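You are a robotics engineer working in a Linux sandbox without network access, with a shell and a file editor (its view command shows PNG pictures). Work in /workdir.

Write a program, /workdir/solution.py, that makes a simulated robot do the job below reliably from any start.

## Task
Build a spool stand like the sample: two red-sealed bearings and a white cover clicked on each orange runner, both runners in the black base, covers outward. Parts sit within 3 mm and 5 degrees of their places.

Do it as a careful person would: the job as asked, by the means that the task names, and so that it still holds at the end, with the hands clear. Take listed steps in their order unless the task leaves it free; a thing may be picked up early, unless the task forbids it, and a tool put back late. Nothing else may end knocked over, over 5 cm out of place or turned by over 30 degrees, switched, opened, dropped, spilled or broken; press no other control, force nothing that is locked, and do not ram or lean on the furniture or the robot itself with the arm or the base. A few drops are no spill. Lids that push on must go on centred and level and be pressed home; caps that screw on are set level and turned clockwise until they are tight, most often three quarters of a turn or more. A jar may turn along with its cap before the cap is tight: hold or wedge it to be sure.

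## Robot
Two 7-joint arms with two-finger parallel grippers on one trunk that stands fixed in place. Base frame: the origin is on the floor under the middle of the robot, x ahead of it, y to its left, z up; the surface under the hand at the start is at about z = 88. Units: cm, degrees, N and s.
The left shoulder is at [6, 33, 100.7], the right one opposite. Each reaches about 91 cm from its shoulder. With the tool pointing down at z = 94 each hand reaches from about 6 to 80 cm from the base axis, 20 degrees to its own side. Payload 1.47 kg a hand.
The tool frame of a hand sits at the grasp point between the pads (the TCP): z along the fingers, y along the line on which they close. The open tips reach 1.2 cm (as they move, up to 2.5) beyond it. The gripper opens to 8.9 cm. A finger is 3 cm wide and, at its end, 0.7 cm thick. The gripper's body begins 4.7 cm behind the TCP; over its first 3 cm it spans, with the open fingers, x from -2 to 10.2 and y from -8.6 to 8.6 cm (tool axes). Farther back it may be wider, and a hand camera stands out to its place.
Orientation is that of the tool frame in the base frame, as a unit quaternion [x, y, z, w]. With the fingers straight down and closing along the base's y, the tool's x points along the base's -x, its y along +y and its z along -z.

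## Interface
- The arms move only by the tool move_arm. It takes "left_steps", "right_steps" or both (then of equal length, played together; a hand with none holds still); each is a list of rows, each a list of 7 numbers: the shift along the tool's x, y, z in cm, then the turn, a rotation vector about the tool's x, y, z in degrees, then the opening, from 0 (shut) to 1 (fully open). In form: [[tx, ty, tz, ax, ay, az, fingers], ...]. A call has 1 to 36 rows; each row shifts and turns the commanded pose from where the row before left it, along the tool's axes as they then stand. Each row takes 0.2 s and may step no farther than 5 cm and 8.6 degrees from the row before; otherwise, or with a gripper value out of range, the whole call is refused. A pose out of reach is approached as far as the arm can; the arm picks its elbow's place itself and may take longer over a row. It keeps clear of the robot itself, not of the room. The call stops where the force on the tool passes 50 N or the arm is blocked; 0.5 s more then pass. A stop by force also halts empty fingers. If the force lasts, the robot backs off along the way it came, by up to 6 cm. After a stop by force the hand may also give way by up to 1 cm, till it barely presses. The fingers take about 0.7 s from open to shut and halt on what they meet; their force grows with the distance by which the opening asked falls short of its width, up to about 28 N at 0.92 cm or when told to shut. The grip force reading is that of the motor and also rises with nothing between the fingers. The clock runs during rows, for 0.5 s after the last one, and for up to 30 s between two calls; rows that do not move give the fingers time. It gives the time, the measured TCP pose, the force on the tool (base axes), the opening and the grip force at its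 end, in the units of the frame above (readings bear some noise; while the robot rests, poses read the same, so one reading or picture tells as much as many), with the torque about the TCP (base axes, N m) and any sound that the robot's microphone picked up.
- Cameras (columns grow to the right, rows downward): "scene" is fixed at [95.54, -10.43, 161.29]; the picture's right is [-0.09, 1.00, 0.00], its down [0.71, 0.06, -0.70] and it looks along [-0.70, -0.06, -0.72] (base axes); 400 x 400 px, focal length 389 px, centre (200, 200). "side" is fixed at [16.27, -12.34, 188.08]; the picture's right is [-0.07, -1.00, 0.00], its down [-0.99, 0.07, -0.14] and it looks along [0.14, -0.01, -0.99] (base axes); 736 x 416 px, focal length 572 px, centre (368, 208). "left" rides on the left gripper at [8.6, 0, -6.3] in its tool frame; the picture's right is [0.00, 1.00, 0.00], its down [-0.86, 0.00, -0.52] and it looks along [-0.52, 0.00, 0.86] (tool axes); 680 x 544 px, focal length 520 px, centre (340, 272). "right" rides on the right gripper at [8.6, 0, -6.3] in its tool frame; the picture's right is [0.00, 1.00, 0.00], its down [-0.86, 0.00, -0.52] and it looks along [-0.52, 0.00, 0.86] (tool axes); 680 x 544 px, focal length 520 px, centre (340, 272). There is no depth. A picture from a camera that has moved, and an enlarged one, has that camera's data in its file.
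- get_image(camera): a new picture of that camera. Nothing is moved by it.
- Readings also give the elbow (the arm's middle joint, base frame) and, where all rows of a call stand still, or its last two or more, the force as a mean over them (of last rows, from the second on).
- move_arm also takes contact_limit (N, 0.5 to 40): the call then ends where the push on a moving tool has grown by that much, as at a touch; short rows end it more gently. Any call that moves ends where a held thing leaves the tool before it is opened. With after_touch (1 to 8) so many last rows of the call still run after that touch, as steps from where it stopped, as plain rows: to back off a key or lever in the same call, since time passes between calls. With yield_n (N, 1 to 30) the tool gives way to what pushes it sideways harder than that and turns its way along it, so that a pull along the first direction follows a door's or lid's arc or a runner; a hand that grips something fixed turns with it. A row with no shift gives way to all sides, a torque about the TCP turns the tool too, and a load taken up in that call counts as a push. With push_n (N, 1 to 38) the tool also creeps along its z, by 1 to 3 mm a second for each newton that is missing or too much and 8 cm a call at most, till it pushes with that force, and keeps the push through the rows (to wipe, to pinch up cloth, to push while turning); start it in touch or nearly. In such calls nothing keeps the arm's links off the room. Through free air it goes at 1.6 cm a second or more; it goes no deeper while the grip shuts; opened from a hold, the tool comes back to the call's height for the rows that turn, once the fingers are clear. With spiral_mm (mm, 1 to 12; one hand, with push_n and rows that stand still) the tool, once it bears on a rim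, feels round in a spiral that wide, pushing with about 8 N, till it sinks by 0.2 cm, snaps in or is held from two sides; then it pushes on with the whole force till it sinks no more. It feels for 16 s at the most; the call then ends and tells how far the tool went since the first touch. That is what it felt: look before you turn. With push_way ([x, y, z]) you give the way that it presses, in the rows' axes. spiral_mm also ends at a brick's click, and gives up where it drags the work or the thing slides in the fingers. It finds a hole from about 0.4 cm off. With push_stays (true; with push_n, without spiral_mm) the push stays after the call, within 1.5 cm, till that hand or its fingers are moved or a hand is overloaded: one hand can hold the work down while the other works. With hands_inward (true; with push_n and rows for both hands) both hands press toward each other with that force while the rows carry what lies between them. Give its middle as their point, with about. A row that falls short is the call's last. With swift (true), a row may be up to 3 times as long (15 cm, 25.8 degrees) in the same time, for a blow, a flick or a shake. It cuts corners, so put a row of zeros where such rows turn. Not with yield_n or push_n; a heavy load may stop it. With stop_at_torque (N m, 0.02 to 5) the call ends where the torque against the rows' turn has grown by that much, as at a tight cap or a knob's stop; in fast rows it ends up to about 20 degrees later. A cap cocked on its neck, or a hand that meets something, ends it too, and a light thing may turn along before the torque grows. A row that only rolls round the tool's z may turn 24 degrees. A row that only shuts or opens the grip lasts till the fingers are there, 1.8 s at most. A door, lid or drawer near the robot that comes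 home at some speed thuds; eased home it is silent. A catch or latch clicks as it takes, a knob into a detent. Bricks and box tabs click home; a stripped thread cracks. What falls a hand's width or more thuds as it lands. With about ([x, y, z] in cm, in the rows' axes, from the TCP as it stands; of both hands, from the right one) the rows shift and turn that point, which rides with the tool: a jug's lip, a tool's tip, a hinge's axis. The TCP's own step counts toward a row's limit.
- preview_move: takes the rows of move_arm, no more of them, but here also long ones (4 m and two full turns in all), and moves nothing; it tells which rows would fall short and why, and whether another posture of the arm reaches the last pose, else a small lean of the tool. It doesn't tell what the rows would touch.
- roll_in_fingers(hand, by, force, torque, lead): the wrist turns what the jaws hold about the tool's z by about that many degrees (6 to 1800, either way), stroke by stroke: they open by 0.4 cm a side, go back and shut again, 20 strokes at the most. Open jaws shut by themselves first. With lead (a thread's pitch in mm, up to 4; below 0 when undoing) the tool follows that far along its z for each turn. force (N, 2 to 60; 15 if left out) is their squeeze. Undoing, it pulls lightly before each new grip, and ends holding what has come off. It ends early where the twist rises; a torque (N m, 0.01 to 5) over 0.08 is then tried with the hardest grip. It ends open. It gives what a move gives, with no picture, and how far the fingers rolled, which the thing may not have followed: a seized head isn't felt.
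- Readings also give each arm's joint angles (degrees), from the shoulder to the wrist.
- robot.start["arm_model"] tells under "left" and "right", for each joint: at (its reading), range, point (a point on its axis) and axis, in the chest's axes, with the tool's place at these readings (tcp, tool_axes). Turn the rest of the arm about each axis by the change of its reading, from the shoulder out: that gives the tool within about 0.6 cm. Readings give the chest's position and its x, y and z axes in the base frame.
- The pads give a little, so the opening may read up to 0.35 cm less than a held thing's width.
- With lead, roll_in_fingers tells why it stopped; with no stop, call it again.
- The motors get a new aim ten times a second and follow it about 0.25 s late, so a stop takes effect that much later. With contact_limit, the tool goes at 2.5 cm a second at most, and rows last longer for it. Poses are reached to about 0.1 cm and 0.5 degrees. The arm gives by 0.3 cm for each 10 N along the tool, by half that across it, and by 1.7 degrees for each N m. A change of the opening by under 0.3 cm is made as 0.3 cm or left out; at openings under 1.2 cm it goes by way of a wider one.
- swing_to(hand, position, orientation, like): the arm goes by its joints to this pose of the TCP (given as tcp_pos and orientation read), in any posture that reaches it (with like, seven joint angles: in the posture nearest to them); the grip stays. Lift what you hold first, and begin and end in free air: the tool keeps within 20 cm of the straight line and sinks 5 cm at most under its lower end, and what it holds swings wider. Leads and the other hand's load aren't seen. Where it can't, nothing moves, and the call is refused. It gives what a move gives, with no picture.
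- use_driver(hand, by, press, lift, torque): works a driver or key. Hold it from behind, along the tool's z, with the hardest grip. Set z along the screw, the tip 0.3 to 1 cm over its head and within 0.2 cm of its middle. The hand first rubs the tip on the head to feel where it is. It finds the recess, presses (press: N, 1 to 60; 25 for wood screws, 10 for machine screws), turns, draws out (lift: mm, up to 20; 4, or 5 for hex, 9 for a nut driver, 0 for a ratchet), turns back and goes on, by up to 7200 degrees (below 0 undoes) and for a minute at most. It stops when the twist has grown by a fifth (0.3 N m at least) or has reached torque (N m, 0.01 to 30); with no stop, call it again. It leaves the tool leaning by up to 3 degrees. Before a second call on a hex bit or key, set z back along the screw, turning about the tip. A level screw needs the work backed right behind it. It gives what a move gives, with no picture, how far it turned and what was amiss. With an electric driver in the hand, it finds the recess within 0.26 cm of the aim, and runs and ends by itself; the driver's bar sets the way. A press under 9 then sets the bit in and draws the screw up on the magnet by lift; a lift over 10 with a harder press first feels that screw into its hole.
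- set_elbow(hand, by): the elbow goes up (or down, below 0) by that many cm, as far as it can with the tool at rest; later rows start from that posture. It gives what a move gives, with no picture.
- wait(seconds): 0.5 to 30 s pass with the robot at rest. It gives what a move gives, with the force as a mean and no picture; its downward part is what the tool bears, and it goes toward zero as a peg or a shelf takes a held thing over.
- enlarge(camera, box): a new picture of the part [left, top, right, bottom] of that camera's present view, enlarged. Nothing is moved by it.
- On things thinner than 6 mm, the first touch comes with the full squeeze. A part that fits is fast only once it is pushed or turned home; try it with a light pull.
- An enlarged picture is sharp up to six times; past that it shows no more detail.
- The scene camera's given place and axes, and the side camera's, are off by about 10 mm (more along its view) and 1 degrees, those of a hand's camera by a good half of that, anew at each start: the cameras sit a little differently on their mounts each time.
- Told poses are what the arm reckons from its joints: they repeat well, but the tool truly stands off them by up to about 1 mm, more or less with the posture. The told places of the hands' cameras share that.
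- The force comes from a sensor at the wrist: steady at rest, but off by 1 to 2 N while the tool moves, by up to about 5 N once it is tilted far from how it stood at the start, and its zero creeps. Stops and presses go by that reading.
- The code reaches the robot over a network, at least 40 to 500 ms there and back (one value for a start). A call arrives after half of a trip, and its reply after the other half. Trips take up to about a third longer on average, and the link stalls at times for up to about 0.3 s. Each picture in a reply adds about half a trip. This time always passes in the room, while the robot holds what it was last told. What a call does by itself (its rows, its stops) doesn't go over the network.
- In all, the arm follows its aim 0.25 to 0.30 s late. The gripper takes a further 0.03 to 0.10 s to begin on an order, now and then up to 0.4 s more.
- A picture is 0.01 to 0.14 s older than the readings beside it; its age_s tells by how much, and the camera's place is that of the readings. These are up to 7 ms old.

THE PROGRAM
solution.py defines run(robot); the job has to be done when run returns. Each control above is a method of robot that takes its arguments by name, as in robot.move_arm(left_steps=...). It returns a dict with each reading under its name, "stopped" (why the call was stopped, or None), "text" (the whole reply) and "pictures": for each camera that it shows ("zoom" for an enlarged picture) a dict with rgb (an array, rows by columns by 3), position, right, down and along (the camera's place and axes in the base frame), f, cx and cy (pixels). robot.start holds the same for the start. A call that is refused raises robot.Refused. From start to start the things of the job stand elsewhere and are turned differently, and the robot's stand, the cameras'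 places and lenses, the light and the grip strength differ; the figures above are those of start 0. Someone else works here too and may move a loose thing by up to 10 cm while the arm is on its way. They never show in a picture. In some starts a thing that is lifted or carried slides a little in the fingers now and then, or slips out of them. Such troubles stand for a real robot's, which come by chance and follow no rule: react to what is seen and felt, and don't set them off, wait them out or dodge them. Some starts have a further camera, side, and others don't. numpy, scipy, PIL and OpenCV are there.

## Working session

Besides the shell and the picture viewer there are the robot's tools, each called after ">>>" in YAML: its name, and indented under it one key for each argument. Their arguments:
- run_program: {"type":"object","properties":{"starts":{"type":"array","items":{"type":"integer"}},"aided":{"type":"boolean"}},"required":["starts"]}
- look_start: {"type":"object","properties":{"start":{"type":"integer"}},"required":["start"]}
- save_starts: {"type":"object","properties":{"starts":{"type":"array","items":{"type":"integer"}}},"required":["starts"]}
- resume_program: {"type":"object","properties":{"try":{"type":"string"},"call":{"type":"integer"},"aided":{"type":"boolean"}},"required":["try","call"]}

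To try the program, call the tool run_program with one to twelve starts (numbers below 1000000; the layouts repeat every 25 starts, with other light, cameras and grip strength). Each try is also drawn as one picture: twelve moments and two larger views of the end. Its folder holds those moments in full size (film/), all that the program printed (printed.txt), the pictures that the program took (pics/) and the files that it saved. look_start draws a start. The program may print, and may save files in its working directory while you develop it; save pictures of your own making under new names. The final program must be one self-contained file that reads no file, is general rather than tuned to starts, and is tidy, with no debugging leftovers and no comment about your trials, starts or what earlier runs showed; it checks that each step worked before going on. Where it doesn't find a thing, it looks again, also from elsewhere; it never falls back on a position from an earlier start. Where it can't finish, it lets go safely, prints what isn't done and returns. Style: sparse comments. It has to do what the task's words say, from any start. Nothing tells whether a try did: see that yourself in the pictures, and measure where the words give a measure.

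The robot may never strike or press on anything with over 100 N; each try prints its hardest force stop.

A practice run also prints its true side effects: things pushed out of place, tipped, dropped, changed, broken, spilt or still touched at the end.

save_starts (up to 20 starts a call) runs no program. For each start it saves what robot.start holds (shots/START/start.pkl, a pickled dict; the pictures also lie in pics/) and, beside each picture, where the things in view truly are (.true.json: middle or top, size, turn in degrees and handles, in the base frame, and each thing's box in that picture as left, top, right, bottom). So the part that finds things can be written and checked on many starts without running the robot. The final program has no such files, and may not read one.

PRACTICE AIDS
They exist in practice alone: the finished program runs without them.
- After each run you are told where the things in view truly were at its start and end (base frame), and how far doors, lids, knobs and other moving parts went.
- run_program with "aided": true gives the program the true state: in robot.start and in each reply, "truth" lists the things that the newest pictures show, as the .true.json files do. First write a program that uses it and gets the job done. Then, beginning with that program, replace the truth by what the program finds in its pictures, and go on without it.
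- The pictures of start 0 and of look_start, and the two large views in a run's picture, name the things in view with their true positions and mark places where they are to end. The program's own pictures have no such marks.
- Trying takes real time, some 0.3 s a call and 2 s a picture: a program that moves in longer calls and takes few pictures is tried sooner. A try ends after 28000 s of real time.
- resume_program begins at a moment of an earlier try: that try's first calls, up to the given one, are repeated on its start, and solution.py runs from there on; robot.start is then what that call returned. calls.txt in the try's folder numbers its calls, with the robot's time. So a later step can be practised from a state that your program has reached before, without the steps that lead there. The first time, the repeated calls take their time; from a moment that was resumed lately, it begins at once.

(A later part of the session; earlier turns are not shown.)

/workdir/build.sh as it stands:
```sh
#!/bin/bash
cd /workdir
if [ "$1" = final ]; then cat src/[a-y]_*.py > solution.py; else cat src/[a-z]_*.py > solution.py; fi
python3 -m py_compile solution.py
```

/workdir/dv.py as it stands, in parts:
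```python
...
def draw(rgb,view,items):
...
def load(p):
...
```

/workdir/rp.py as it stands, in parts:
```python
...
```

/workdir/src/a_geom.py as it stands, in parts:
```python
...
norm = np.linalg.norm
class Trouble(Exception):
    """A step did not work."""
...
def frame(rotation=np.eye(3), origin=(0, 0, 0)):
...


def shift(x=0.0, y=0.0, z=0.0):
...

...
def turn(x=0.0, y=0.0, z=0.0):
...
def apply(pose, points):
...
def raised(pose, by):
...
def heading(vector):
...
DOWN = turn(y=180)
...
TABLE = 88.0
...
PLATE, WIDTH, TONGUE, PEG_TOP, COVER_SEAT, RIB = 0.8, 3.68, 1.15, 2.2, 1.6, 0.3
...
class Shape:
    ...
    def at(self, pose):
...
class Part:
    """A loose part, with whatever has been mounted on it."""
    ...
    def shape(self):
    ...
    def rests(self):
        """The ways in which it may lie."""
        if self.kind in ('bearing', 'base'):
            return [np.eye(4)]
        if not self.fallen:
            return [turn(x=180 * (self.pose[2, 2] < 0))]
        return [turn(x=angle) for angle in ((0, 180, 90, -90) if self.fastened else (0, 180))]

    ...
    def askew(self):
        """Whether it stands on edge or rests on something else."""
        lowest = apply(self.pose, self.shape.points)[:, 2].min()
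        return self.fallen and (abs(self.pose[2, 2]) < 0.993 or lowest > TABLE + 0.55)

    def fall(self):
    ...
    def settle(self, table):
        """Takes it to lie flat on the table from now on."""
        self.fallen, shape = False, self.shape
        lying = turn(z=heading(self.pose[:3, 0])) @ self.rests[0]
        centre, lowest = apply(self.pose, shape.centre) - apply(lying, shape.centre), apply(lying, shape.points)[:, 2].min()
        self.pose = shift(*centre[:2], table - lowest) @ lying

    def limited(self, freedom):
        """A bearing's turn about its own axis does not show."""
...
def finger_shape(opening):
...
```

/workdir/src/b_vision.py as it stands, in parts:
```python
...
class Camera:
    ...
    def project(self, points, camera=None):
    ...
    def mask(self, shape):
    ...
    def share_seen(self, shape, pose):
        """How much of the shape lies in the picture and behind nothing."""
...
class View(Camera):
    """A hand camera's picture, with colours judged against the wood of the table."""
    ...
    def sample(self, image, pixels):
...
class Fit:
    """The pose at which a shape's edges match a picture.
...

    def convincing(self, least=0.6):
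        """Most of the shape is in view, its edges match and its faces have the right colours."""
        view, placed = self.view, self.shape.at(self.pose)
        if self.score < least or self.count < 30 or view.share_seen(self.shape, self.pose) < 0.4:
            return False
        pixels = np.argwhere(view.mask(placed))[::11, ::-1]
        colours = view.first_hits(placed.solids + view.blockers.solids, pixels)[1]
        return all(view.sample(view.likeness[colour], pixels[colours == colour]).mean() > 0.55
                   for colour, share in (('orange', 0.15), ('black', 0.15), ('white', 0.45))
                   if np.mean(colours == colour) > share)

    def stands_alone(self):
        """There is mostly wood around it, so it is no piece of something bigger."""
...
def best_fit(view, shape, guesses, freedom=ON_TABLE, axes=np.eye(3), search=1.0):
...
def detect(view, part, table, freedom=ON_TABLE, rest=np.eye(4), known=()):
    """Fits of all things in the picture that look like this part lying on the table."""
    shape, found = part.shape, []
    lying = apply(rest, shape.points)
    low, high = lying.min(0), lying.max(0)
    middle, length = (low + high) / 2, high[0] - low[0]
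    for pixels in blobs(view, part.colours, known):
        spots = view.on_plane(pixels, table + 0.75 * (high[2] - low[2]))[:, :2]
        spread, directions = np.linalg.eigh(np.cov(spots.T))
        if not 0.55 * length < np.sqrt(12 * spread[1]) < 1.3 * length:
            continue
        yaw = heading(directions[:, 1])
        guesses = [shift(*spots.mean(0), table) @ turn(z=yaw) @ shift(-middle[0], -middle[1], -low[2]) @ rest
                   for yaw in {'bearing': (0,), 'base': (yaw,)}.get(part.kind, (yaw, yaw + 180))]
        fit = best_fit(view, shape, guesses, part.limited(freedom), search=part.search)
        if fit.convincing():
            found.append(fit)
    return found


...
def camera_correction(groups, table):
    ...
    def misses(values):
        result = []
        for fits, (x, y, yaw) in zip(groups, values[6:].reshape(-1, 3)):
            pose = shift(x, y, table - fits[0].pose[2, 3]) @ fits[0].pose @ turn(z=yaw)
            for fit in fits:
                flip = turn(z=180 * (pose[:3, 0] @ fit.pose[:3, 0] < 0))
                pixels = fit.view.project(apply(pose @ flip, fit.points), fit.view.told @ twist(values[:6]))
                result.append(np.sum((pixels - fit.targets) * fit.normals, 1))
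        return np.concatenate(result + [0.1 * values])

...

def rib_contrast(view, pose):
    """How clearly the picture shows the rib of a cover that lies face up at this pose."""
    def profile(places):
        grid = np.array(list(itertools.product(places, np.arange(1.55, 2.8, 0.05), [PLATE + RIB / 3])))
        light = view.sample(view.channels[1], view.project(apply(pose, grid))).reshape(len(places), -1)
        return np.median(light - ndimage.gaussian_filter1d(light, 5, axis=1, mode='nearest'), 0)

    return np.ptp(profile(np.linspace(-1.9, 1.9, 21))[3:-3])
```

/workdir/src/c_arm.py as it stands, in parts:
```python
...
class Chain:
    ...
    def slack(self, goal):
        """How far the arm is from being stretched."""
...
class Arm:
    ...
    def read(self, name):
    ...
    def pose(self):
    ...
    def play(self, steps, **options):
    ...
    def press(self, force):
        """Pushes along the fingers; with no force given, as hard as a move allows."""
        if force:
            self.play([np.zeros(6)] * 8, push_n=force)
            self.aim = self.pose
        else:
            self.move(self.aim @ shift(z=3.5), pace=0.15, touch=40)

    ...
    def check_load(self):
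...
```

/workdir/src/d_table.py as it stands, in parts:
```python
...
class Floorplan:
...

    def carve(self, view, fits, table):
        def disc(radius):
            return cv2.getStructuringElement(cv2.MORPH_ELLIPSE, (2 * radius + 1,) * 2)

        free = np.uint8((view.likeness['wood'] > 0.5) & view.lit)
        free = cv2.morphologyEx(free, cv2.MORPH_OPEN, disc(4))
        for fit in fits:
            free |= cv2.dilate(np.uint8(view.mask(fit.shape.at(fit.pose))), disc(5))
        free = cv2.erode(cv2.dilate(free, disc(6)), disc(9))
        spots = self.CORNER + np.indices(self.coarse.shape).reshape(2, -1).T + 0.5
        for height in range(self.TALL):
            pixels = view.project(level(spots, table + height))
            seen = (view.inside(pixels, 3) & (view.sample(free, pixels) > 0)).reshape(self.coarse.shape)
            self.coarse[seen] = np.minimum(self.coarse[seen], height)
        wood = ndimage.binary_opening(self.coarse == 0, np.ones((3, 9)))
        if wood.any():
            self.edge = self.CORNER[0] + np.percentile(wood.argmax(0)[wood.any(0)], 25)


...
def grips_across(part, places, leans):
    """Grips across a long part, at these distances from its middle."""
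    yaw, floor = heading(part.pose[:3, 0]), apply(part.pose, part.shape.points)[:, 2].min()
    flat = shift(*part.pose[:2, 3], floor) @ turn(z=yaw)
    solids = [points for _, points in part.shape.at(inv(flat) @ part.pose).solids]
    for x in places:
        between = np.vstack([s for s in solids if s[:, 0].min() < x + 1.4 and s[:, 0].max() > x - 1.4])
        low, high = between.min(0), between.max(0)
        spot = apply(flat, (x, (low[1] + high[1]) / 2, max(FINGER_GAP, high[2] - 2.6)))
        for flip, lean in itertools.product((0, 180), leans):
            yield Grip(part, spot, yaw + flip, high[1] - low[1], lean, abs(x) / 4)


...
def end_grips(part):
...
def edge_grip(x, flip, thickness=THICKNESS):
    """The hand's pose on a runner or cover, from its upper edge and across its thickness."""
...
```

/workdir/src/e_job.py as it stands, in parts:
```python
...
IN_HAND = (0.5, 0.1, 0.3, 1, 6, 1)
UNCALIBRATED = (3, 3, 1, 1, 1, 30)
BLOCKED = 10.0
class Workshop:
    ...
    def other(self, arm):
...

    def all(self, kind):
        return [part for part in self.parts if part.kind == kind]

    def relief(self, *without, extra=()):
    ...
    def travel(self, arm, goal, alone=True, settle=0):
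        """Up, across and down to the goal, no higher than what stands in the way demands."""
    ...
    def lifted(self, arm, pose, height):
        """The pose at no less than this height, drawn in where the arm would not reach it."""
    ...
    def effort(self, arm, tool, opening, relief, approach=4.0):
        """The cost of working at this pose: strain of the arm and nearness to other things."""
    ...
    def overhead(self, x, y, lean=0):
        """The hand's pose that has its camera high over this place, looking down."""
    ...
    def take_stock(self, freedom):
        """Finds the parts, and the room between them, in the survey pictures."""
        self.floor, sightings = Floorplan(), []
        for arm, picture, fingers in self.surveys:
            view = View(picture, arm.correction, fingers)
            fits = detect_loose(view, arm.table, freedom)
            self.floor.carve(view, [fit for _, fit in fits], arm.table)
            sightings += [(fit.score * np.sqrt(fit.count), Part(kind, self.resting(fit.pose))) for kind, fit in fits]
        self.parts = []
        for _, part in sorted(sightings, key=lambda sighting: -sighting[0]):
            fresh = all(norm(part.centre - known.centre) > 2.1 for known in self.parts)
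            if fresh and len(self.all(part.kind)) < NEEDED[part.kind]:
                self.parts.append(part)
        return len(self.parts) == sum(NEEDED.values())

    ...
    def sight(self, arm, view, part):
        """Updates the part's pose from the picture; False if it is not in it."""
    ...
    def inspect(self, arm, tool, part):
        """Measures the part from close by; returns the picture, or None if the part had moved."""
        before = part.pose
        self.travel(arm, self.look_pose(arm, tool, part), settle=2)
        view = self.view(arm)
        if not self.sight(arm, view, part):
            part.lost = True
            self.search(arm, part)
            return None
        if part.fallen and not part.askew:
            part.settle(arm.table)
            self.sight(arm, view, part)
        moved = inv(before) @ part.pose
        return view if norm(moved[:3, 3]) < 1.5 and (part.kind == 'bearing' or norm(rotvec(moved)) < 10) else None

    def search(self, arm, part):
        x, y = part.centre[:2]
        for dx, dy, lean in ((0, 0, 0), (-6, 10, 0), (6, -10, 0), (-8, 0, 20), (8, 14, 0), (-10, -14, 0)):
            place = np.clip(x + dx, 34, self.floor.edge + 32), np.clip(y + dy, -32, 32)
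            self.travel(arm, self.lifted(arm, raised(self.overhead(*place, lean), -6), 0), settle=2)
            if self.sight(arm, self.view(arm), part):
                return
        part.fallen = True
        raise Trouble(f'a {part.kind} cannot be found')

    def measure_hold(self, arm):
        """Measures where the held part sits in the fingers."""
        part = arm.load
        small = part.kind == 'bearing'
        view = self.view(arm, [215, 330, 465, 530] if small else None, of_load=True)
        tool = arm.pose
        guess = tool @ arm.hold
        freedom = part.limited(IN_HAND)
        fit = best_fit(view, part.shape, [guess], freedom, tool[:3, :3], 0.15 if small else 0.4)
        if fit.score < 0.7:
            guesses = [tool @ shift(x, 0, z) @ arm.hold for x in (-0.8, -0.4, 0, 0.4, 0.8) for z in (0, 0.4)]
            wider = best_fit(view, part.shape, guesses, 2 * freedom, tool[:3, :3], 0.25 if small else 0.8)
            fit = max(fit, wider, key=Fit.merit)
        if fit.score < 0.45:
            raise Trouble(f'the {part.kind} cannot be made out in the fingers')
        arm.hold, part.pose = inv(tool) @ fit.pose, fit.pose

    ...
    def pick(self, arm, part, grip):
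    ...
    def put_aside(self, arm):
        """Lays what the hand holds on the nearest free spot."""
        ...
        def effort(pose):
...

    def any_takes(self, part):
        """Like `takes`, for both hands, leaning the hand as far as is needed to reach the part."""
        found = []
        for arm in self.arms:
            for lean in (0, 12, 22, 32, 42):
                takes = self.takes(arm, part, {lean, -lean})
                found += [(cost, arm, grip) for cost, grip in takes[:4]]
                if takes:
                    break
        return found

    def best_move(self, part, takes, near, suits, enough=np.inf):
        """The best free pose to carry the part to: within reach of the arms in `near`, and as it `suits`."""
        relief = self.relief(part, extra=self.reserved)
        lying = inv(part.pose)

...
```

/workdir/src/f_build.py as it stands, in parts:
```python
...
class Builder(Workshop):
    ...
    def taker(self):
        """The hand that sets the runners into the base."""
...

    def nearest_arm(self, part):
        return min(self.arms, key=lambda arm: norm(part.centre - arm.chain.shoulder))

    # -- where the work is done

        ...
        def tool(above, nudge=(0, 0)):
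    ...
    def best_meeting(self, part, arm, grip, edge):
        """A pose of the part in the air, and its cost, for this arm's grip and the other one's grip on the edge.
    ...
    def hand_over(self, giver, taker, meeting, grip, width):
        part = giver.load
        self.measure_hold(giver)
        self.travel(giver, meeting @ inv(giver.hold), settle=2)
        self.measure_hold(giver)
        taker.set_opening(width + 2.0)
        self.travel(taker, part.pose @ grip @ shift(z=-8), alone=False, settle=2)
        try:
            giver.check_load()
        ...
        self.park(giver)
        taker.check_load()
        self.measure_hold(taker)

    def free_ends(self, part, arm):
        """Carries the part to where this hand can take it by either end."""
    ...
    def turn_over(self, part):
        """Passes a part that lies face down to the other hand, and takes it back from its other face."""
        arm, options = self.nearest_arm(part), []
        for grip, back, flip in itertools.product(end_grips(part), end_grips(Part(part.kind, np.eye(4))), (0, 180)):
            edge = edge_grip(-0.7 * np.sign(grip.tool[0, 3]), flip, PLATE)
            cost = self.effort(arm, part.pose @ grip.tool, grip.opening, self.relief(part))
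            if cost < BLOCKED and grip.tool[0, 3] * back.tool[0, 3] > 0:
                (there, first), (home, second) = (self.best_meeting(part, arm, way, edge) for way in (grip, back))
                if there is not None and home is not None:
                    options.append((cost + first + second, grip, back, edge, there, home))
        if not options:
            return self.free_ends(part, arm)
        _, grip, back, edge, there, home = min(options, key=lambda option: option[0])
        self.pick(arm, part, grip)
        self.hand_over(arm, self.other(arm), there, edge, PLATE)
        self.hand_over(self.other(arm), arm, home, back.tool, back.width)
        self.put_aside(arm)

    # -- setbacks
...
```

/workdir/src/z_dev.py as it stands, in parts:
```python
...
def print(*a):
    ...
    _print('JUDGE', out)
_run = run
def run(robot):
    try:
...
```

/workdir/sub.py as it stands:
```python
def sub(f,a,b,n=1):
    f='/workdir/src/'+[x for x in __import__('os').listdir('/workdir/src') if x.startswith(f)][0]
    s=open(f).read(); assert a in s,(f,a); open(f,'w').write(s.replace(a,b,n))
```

View /workdir/start0/pics/000_scene.png

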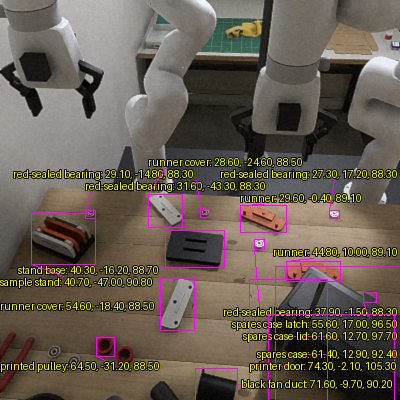

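```bash
cd /workdir; cat > t10.py <<'EOF'
from rp import *
ims=[]
for f,i in [([g for g in glob.glob('runs/006*/shots.pkl') if 'start10' in g][0],10),([g for g in glob.glob('runs/006*/shots.pkl') if 'start0/' in g][0],10)]:
    s=pickle.load(open(f,'rb'))[i]; p=s['pic']; T=s['T'][s['h']]
    v=View(p,np.eye(4),finger_shape(8.88).at(T))
    fs=detect(v,Part('cover'),88,(3,3,1,1,1,30))
    print([(f.pose[:3,3],heading(f.pose[:3,0]),f.score,f.count,f.stands_alone()) for f in fs])
    print([(t['centre'],t['yaw']) for t in s['truth'] if t['name']=='runner cover'])
    ims.append(draw(p['rgb'],v,[(f.shape,f.pose) for f in fs]))
cv2.imwrite('v/a.png',np.hstack(ims))
EOF
python3 t10.py
```

```text
[(array([ 59.65 , -22.492,  87.837]), np.float64(-114.18848235365321), np.float64(0.6407766990291263), 132, np.True_), (array([ 51.465, -25.951,  87.844]), np.float64(-83.7836114065865), np.float64(0.9609756097560975), 197, np.True_)]
[([53.6, -26.5, 88.5], -84.0), ([62.3, -22.4, 88.5], 66.0)]
[]
[([28.6, -24.6, 88.5], 41.0), ([54.6, -18.4, 88.5], -14.0)]
```

View /workdir/v/a.png

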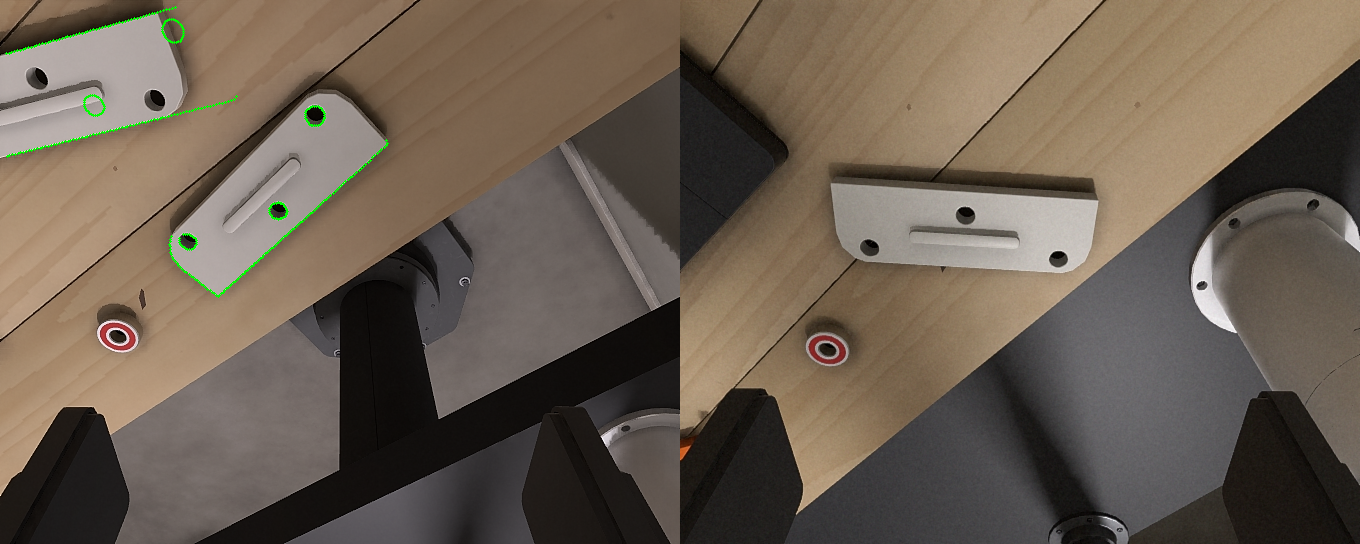

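```bash
cd /workdir; cp -r src src_bak014; cat > e1.py <<'EOF'
from sub import sub
# partly seen shapes need a better match
sub('b', """        if fit.convincing():
            found.append(fit)""", """        if fit.convincing(0.85 - 0.25 * view.share_seen(shape, fit.pose)):
            found.append(fit)""")
sub('b', "def convincing(self, least=0.6):", "def convincing(self, least):")
# face of a cover
s=open('src/b_vision.py').read()
s=s[:s.index('def rib_contrast')]+'''def with_true_face(view, pose):
    """A cover's outline is the same from both sides; only the rib tells which face is up."""
    flipped = pose @ shift(z=PLATE) @ turn(y=180)
    up, down = (pose, flipped) if pose[2, 2] > 0 else (flipped, pose)
    grid = np.array(list(itertools.product(np.linspace(-1.9, 1.9, 21), np.arange(1.55, 2.8, 0.05), [PLATE + RIB / 3])))
    light = view.sample(view.channels[1], view.project(apply(up, grid))).reshape(21, -1)
    profile = np.median(light - ndimage.gaussian_filter1d(light, 5, axis=1, mode='nearest'), 0)
    return up if np.ptp(profile[3:-3]) > 0.04 else down


'''
open('src/b_vision.py','w').write(s)
sub('a', """        lowest = apply(self.pose, self.shape.points)[:, 2].min()
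        return self.fallen and (abs(self.pose[2, 2]) < 0.993 or lowest > TABLE + 0.55)
""", """        lowest, upright = apply(self.pose, self.shape.points)[:, 2].min(), self.pose[2, 2]
        return self.fallen and (-0.97 < upright < 0.993 or lowest > TABLE + 0.55)
""")
sub('a', """        \"\"\"Takes it to lie flat on the table from now on.\"\"\"
        self.fallen, shape = False, self.shape
        lying = turn(z=heading(self.pose[:3, 0])) @ self.rests[0]
        centre, lowest = apply(self.pose, shape.centre) - apply(lying, shape.centre), apply(lying, shape.points)[:, 2].min()
        self.pose = shift(*centre[:2], table - lowest) @ lying
""", """        \"\"\"Takes it to rest on the table; face down it may lie tilted, on the rib.\"\"\"
        self.fallen, shape = self.pose[2, 2] < 0, self.shape
        lying = frame(self.pose[:3, :3]) if self.fallen else turn(z=heading(self.pose[:3, 0]))
        x, y, _ = apply(self.pose, shape.centre) - apply(lying, shape.centre)
        self.pose = shift(x, y, table - apply(lying, shape.points)[:, 2].min()) @ lying
""")
sub('a', """        if self.kind in ('bearing', 'base'):
            return [np.eye(4)]
        if not self.fallen:
            return [turn(x=180 * (self.pose[2, 2] < 0))]
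""", """        if self.kind in ('bearing', 'base') or not self.fallen:
            return [np.eye(4)]
""")
sub('e', """        if part.fallen and not part.askew:
            part.settle(arm.table)
            self.sight(arm, view, part)
""", """        if part.fallen and part.kind == 'cover':
            part.pose = with_true_face(view, part.pose)
        if part.fallen and not part.askew:
            part.settle(arm.table)
            if not part.fallen:
                self.sight(arm, view, part)
""")
# press
sub('c', """            self.play([np.zeros(6)] * 8, push_n=force)
            self.aim = self.pose
""", """            self.play([np.zeros(6)] * 8, push_n=force)
            self.play([(0, 0, -1, 0, 0, 0)] * 4)
            self.aim = self.pose
""")
# floor carving from later views
sub('d', "def carve(self, view, fits, table):", "def carve(self, view, shapes, table):")
sub('d', """        for fit in fits:
            free |= cv2.dilate(np.uint8(view.mask(fit.shape.at(fit.pose))), disc(5))
""", """        for shape in shapes:
            free |= cv2.dilate(np.uint8(view.mask(shape)), disc(5))
""")
sub('e', "self.floor.carve(view, [fit for _, fit in fits], arm.table)", "self.floor.carve(view, [fit.shape.at(fit.pose) for _, fit in fits], arm.table)")
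sub('e', """    def search(self, arm, part):
        x, y = part.centre[:2]
        for dx, dy, lean in ((0, 0, 0), (-6, 10, 0), (6, -10, 0), (-8, 0, 20), (8, 14, 0), (-10, -14, 0)):
            place = np.clip(x + dx, 34, self.floor.edge + 32), np.clip(y + dy, -32, 32)
            self.travel(arm, self.lifted(arm, raised(self.overhead(*place, lean), -6), 0), settle=2)
            if self.sight(arm, self.view(arm), part):
                return
        part.fallen = True
        raise Trouble(f'a {part.kind} cannot be found')
""", """    def views_around(self, arm, part):
        x, y = part.centre[:2]
        for dx, dy, lean in ((0, 0, 0), (-6, 10, 0), (6, -10, 0), (-8, 0, 20), (8, 14, 0), (-10, -14, 0)):
            place = np.clip(x + dx, 34, self.floor.edge + 32), np.clip(y + dy, -34, 34)
            self.travel(arm, self.lifted(arm, raised(self.overhead(*place, lean), -6), 0), settle=2)
            yield self.view(arm)

    def search(self, arm, part):
        if not any(self.sight(arm, view, part) for view in self.views_around(arm, part)):
            part.fallen = True
            raise Trouble(f'a {part.kind} cannot be found')
""")
sub('e', """    def any_takes(self, part):
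        \"\"\"Like `takes`, for both hands, leaning the hand as far as is needed to reach the part.\"\"\"
        found = []
""", """    def any_takes(self, part):
        \"\"\"Where there seems to be no grip, looks again: the room beside the part may not have been seen yet.\"\"\"
        arm = self.nearest_arm(part)
        takes = self.leaning_takes(part)
        if not takes and arm.chain.slack(frame(DOWN[:3, :3], part.centre)) > -5:
            for view in itertools.islice(self.views_around(arm, part), 3):
                if self.sight(arm, view, part):
                    self.floor.carve(view, [p.shape.at(p.pose) for p in self.parts if not p.lost], arm.table)
            takes = self.leaning_takes(part)
        return takes

    def leaning_takes(self, part):
        \"\"\"Like `takes`, for both hands, leaning the hand as far as is needed to reach the part.\"\"\"
        found = []
""")
sub('f', """    def nearest_arm(self, part):
        return min(self.arms, key=lambda arm: norm(part.centre - arm.chain.shoulder))

""", "")
sub('e', """    def all(self, kind):""", """    def nearest_arm(self, part):
        return min(self.arms, key=lambda arm: norm(part.centre - arm.chain.shoulder))

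    def all(self, kind):""")
# hold measurement
sub('e', """        freedom = part.limited(IN_HAND)
        fit = best_fit(view, part.shape, [guess], freedom, tool[:3, :3], 0.15 if small else 0.4)
""", """        freedom = part.limited(LOOSELY_IN_HAND if part.fallen else IN_HAND)
        fit = max((best_fit(view, part.shape, [guess], freedom, tool[:3, :3], search)
                   for search in (0.15 if small else 0.4, 0)), key=Fit.merit)
""")
sub('e', "UNCALIBRATED =", "LOOSELY_IN_HAND = (0.5, 0.2, 0.4, 6, 8, 3)\nUNCALIBRATED =")
sub('f', """        taker.check_load()
        self.measure_hold(taker)
""", """        taker.check_load()
""")
sub('f', """        \"\"\"Passes a part that lies face down to the other hand, and takes it back from its other face.\"\"\"
        arm, options = self.nearest_arm(part), []
        for grip, back, flip in itertools.product(end_grips(part), end_grips(Part(part.kind, np.eye(4))), (0, 180)):
            edge = edge_grip(-0.7 * np.sign(grip.tool[0, 3]), flip, PLATE)
            cost = self.effort(arm, part.pose @ grip.tool, grip.opening, self.relief(part))
            if cost < BLOCKED and grip.tool[0, 3] * back.tool[0, 3] > 0:
                (there, first), (home, second) = (self.best_meeting(part, arm, way, edge) for way in (grip, back))
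                if there is not None and home is not None:
                    options.append((cost + first + second, grip, back, edge, there, home))
        if not options:
            return self.free_ends(part, arm)
        _, grip, back, edge, there, home = min(options, key=lambda option: option[0])
        self.pick(arm, part, grip)
        self.hand_over(arm, self.other(arm), there, edge, PLATE)
        self.hand_over(self.other(arm), arm, home, back.tool, back.width)
        self.put_aside(arm)
""", """        \"\"\"Passes a part that lies face down to the other hand, which lays it down on its other face.\"\"\"
        options = []
        for arm, grip, flip in itertools.product(self.arms, end_grips(part), (0, 180)):
            edge = edge_grip(-0.7 * np.sign(grip.tool[0, 3]), flip, PLATE)
            cost = self.effort(arm, part.pose @ grip.tool, grip.opening, self.relief(part))
            meeting, more = self.best_meeting(part, arm, grip, edge) if cost < BLOCKED else (None, 0)
            if meeting is not None:
                options.append((cost + more, arm, grip, edge, meeting))
        if not options:
            return self.free_ends(part, self.nearest_arm(part))
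        _, arm, grip, edge, meeting = min(options, key=lambda option: option[0])
        self.pick(arm, part, grip)
        self.hand_over(arm, self.other(arm), meeting, edge, PLATE)
        self.put_aside(self.other(arm))
""")
EOF
python3 e1.py && ./build.sh && grep -n "put_aside" -A3 runs/014_start9/log.txt | head -40; ls runs/014_start9; head -5 runs/014_start9/calls.txt
```

```text
280:> put_aside L
281-> put_down L (39.54,-1.47,88.06 y134.5 t50.0)
282-      #239 387.1 move_ l (38.02,-3.98,94.58 y-45.5 t140.3) F[0.0, -0.1, -0.3] w0.8 j7=38 e23,128   
283-      #240 390.8 move_ l (38.11,-3.95,92.02 y-45.4 t139.8) F[0.0, -0.4, 0.3] w0.8 j7=41 e22,127 3 TOUCH 
--
343:> put_aside R
344-> put_down R (40.26,-2.66,88.04 y136.9 t0.0)
345-      #289 482.4 move_ r (41.79,-6.58,93.99 y136.6 t179.6) F[0.1, -0.8, -0.2] w3.68 j7=-101 e-30,130   
346-      #290 483.9 move_ r (41.80,-6.58,92.97 y136.5 t179.6) F[0.2, -1.0, 0.2] w3.68 j7=-101 e-30,130 7  
calls.txt
film
film.png
fit0056.jpg
fit0065.jpg
fit0072.jpg
fit0079.jpg
fit0080.jpg
fit0082.jpg
fit0088.jpg
fit0091.jpg
fit0098.jpg
fit0099.jpg
fit0101.jpg
fit0107.jpg
fit0113.jpg
fit0121.jpg
fit0122.jpg
fit0124.jpg
fit0130.jpg
fit0132.jpg
fit0139.jpg
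fit0143.jpg
fit0145.jpg
fit0152.jpg
fit0162.jpg
fit0169.jpg
fit0170.jpg
fit0172.jpg
fit0178.jpg
fit0184.jpg
fit0191.jpg
fit0192.jpg
fit0194.jpg
fit0200.jpg
fit0203.jpg
fit0215.jpg
fit0218.jpg
fit0224.jpg
fit0227.jpg
fit0230.jpg
fit0231.jpg
fit0238.jpg
fit0249.jpg
fit0252.jpg
fit0258.jpg
fit0261.jpg
fit0264.jpg
fit0265.jpg
fit0272.jpg
fit0273.jpg
fit0277.jpg
fit0280.jpg
fit0281.jpg
fit0288.jpg
fit0298.jpg
fit0302.jpg
fit0306.jpg
fit0314.jpg
fit0315.jpg
fit0317.jpg
fit0323.jpg
fit0325.jpg
fit0332.jpg
fit0335.jpg
fit0341.jpg
fit0344.jpg
fit0347.jpg
fit0348.jpg
fit0355.jpg
fit0357.jpg
fit0358.jpg
fit0360.jpg
fit0365.jpg
fit0366.jpg
fit0368.jpg
fit0375.jpg
fit0379.jpg
fit0385.jpg
fit0388.jpg
fit0392.jpg
fit0393.jpg
fit0400.jpg
fit0402.jpg
fit0403.jpg
fit0407.jpg
fit0414.jpg
fits.pkl
floor.png
log.txt
pics
printed.txt
solution.py
1 6.9 s move_arm
2 8.3 s swing_to
3 13.9 s move_arm
4 13.9 s get_image
5 15.3 s swing_to
```

```bash
cd /workdir; cat > e2.py <<'EOF'
from sub import sub
sub('d', "yaw, floor = heading(part.pose[:3, 0]), apply(part.pose, part.shape.points)[:, 2].min()\n", "yaw, floor = heading(part.pose[:3, 0]), apply(part.pose, part.shape.points)[:, 2].min()\n    floor = max(floor, TABLE) if part.askew else floor\n")
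sub('z', "_run = run\n", "import os; _print('cwd', os.path.basename(os.getcwd()))\n_run = run\n")
EOF
python3 e2.py && ./build.sh
```

```text
(no output)
```

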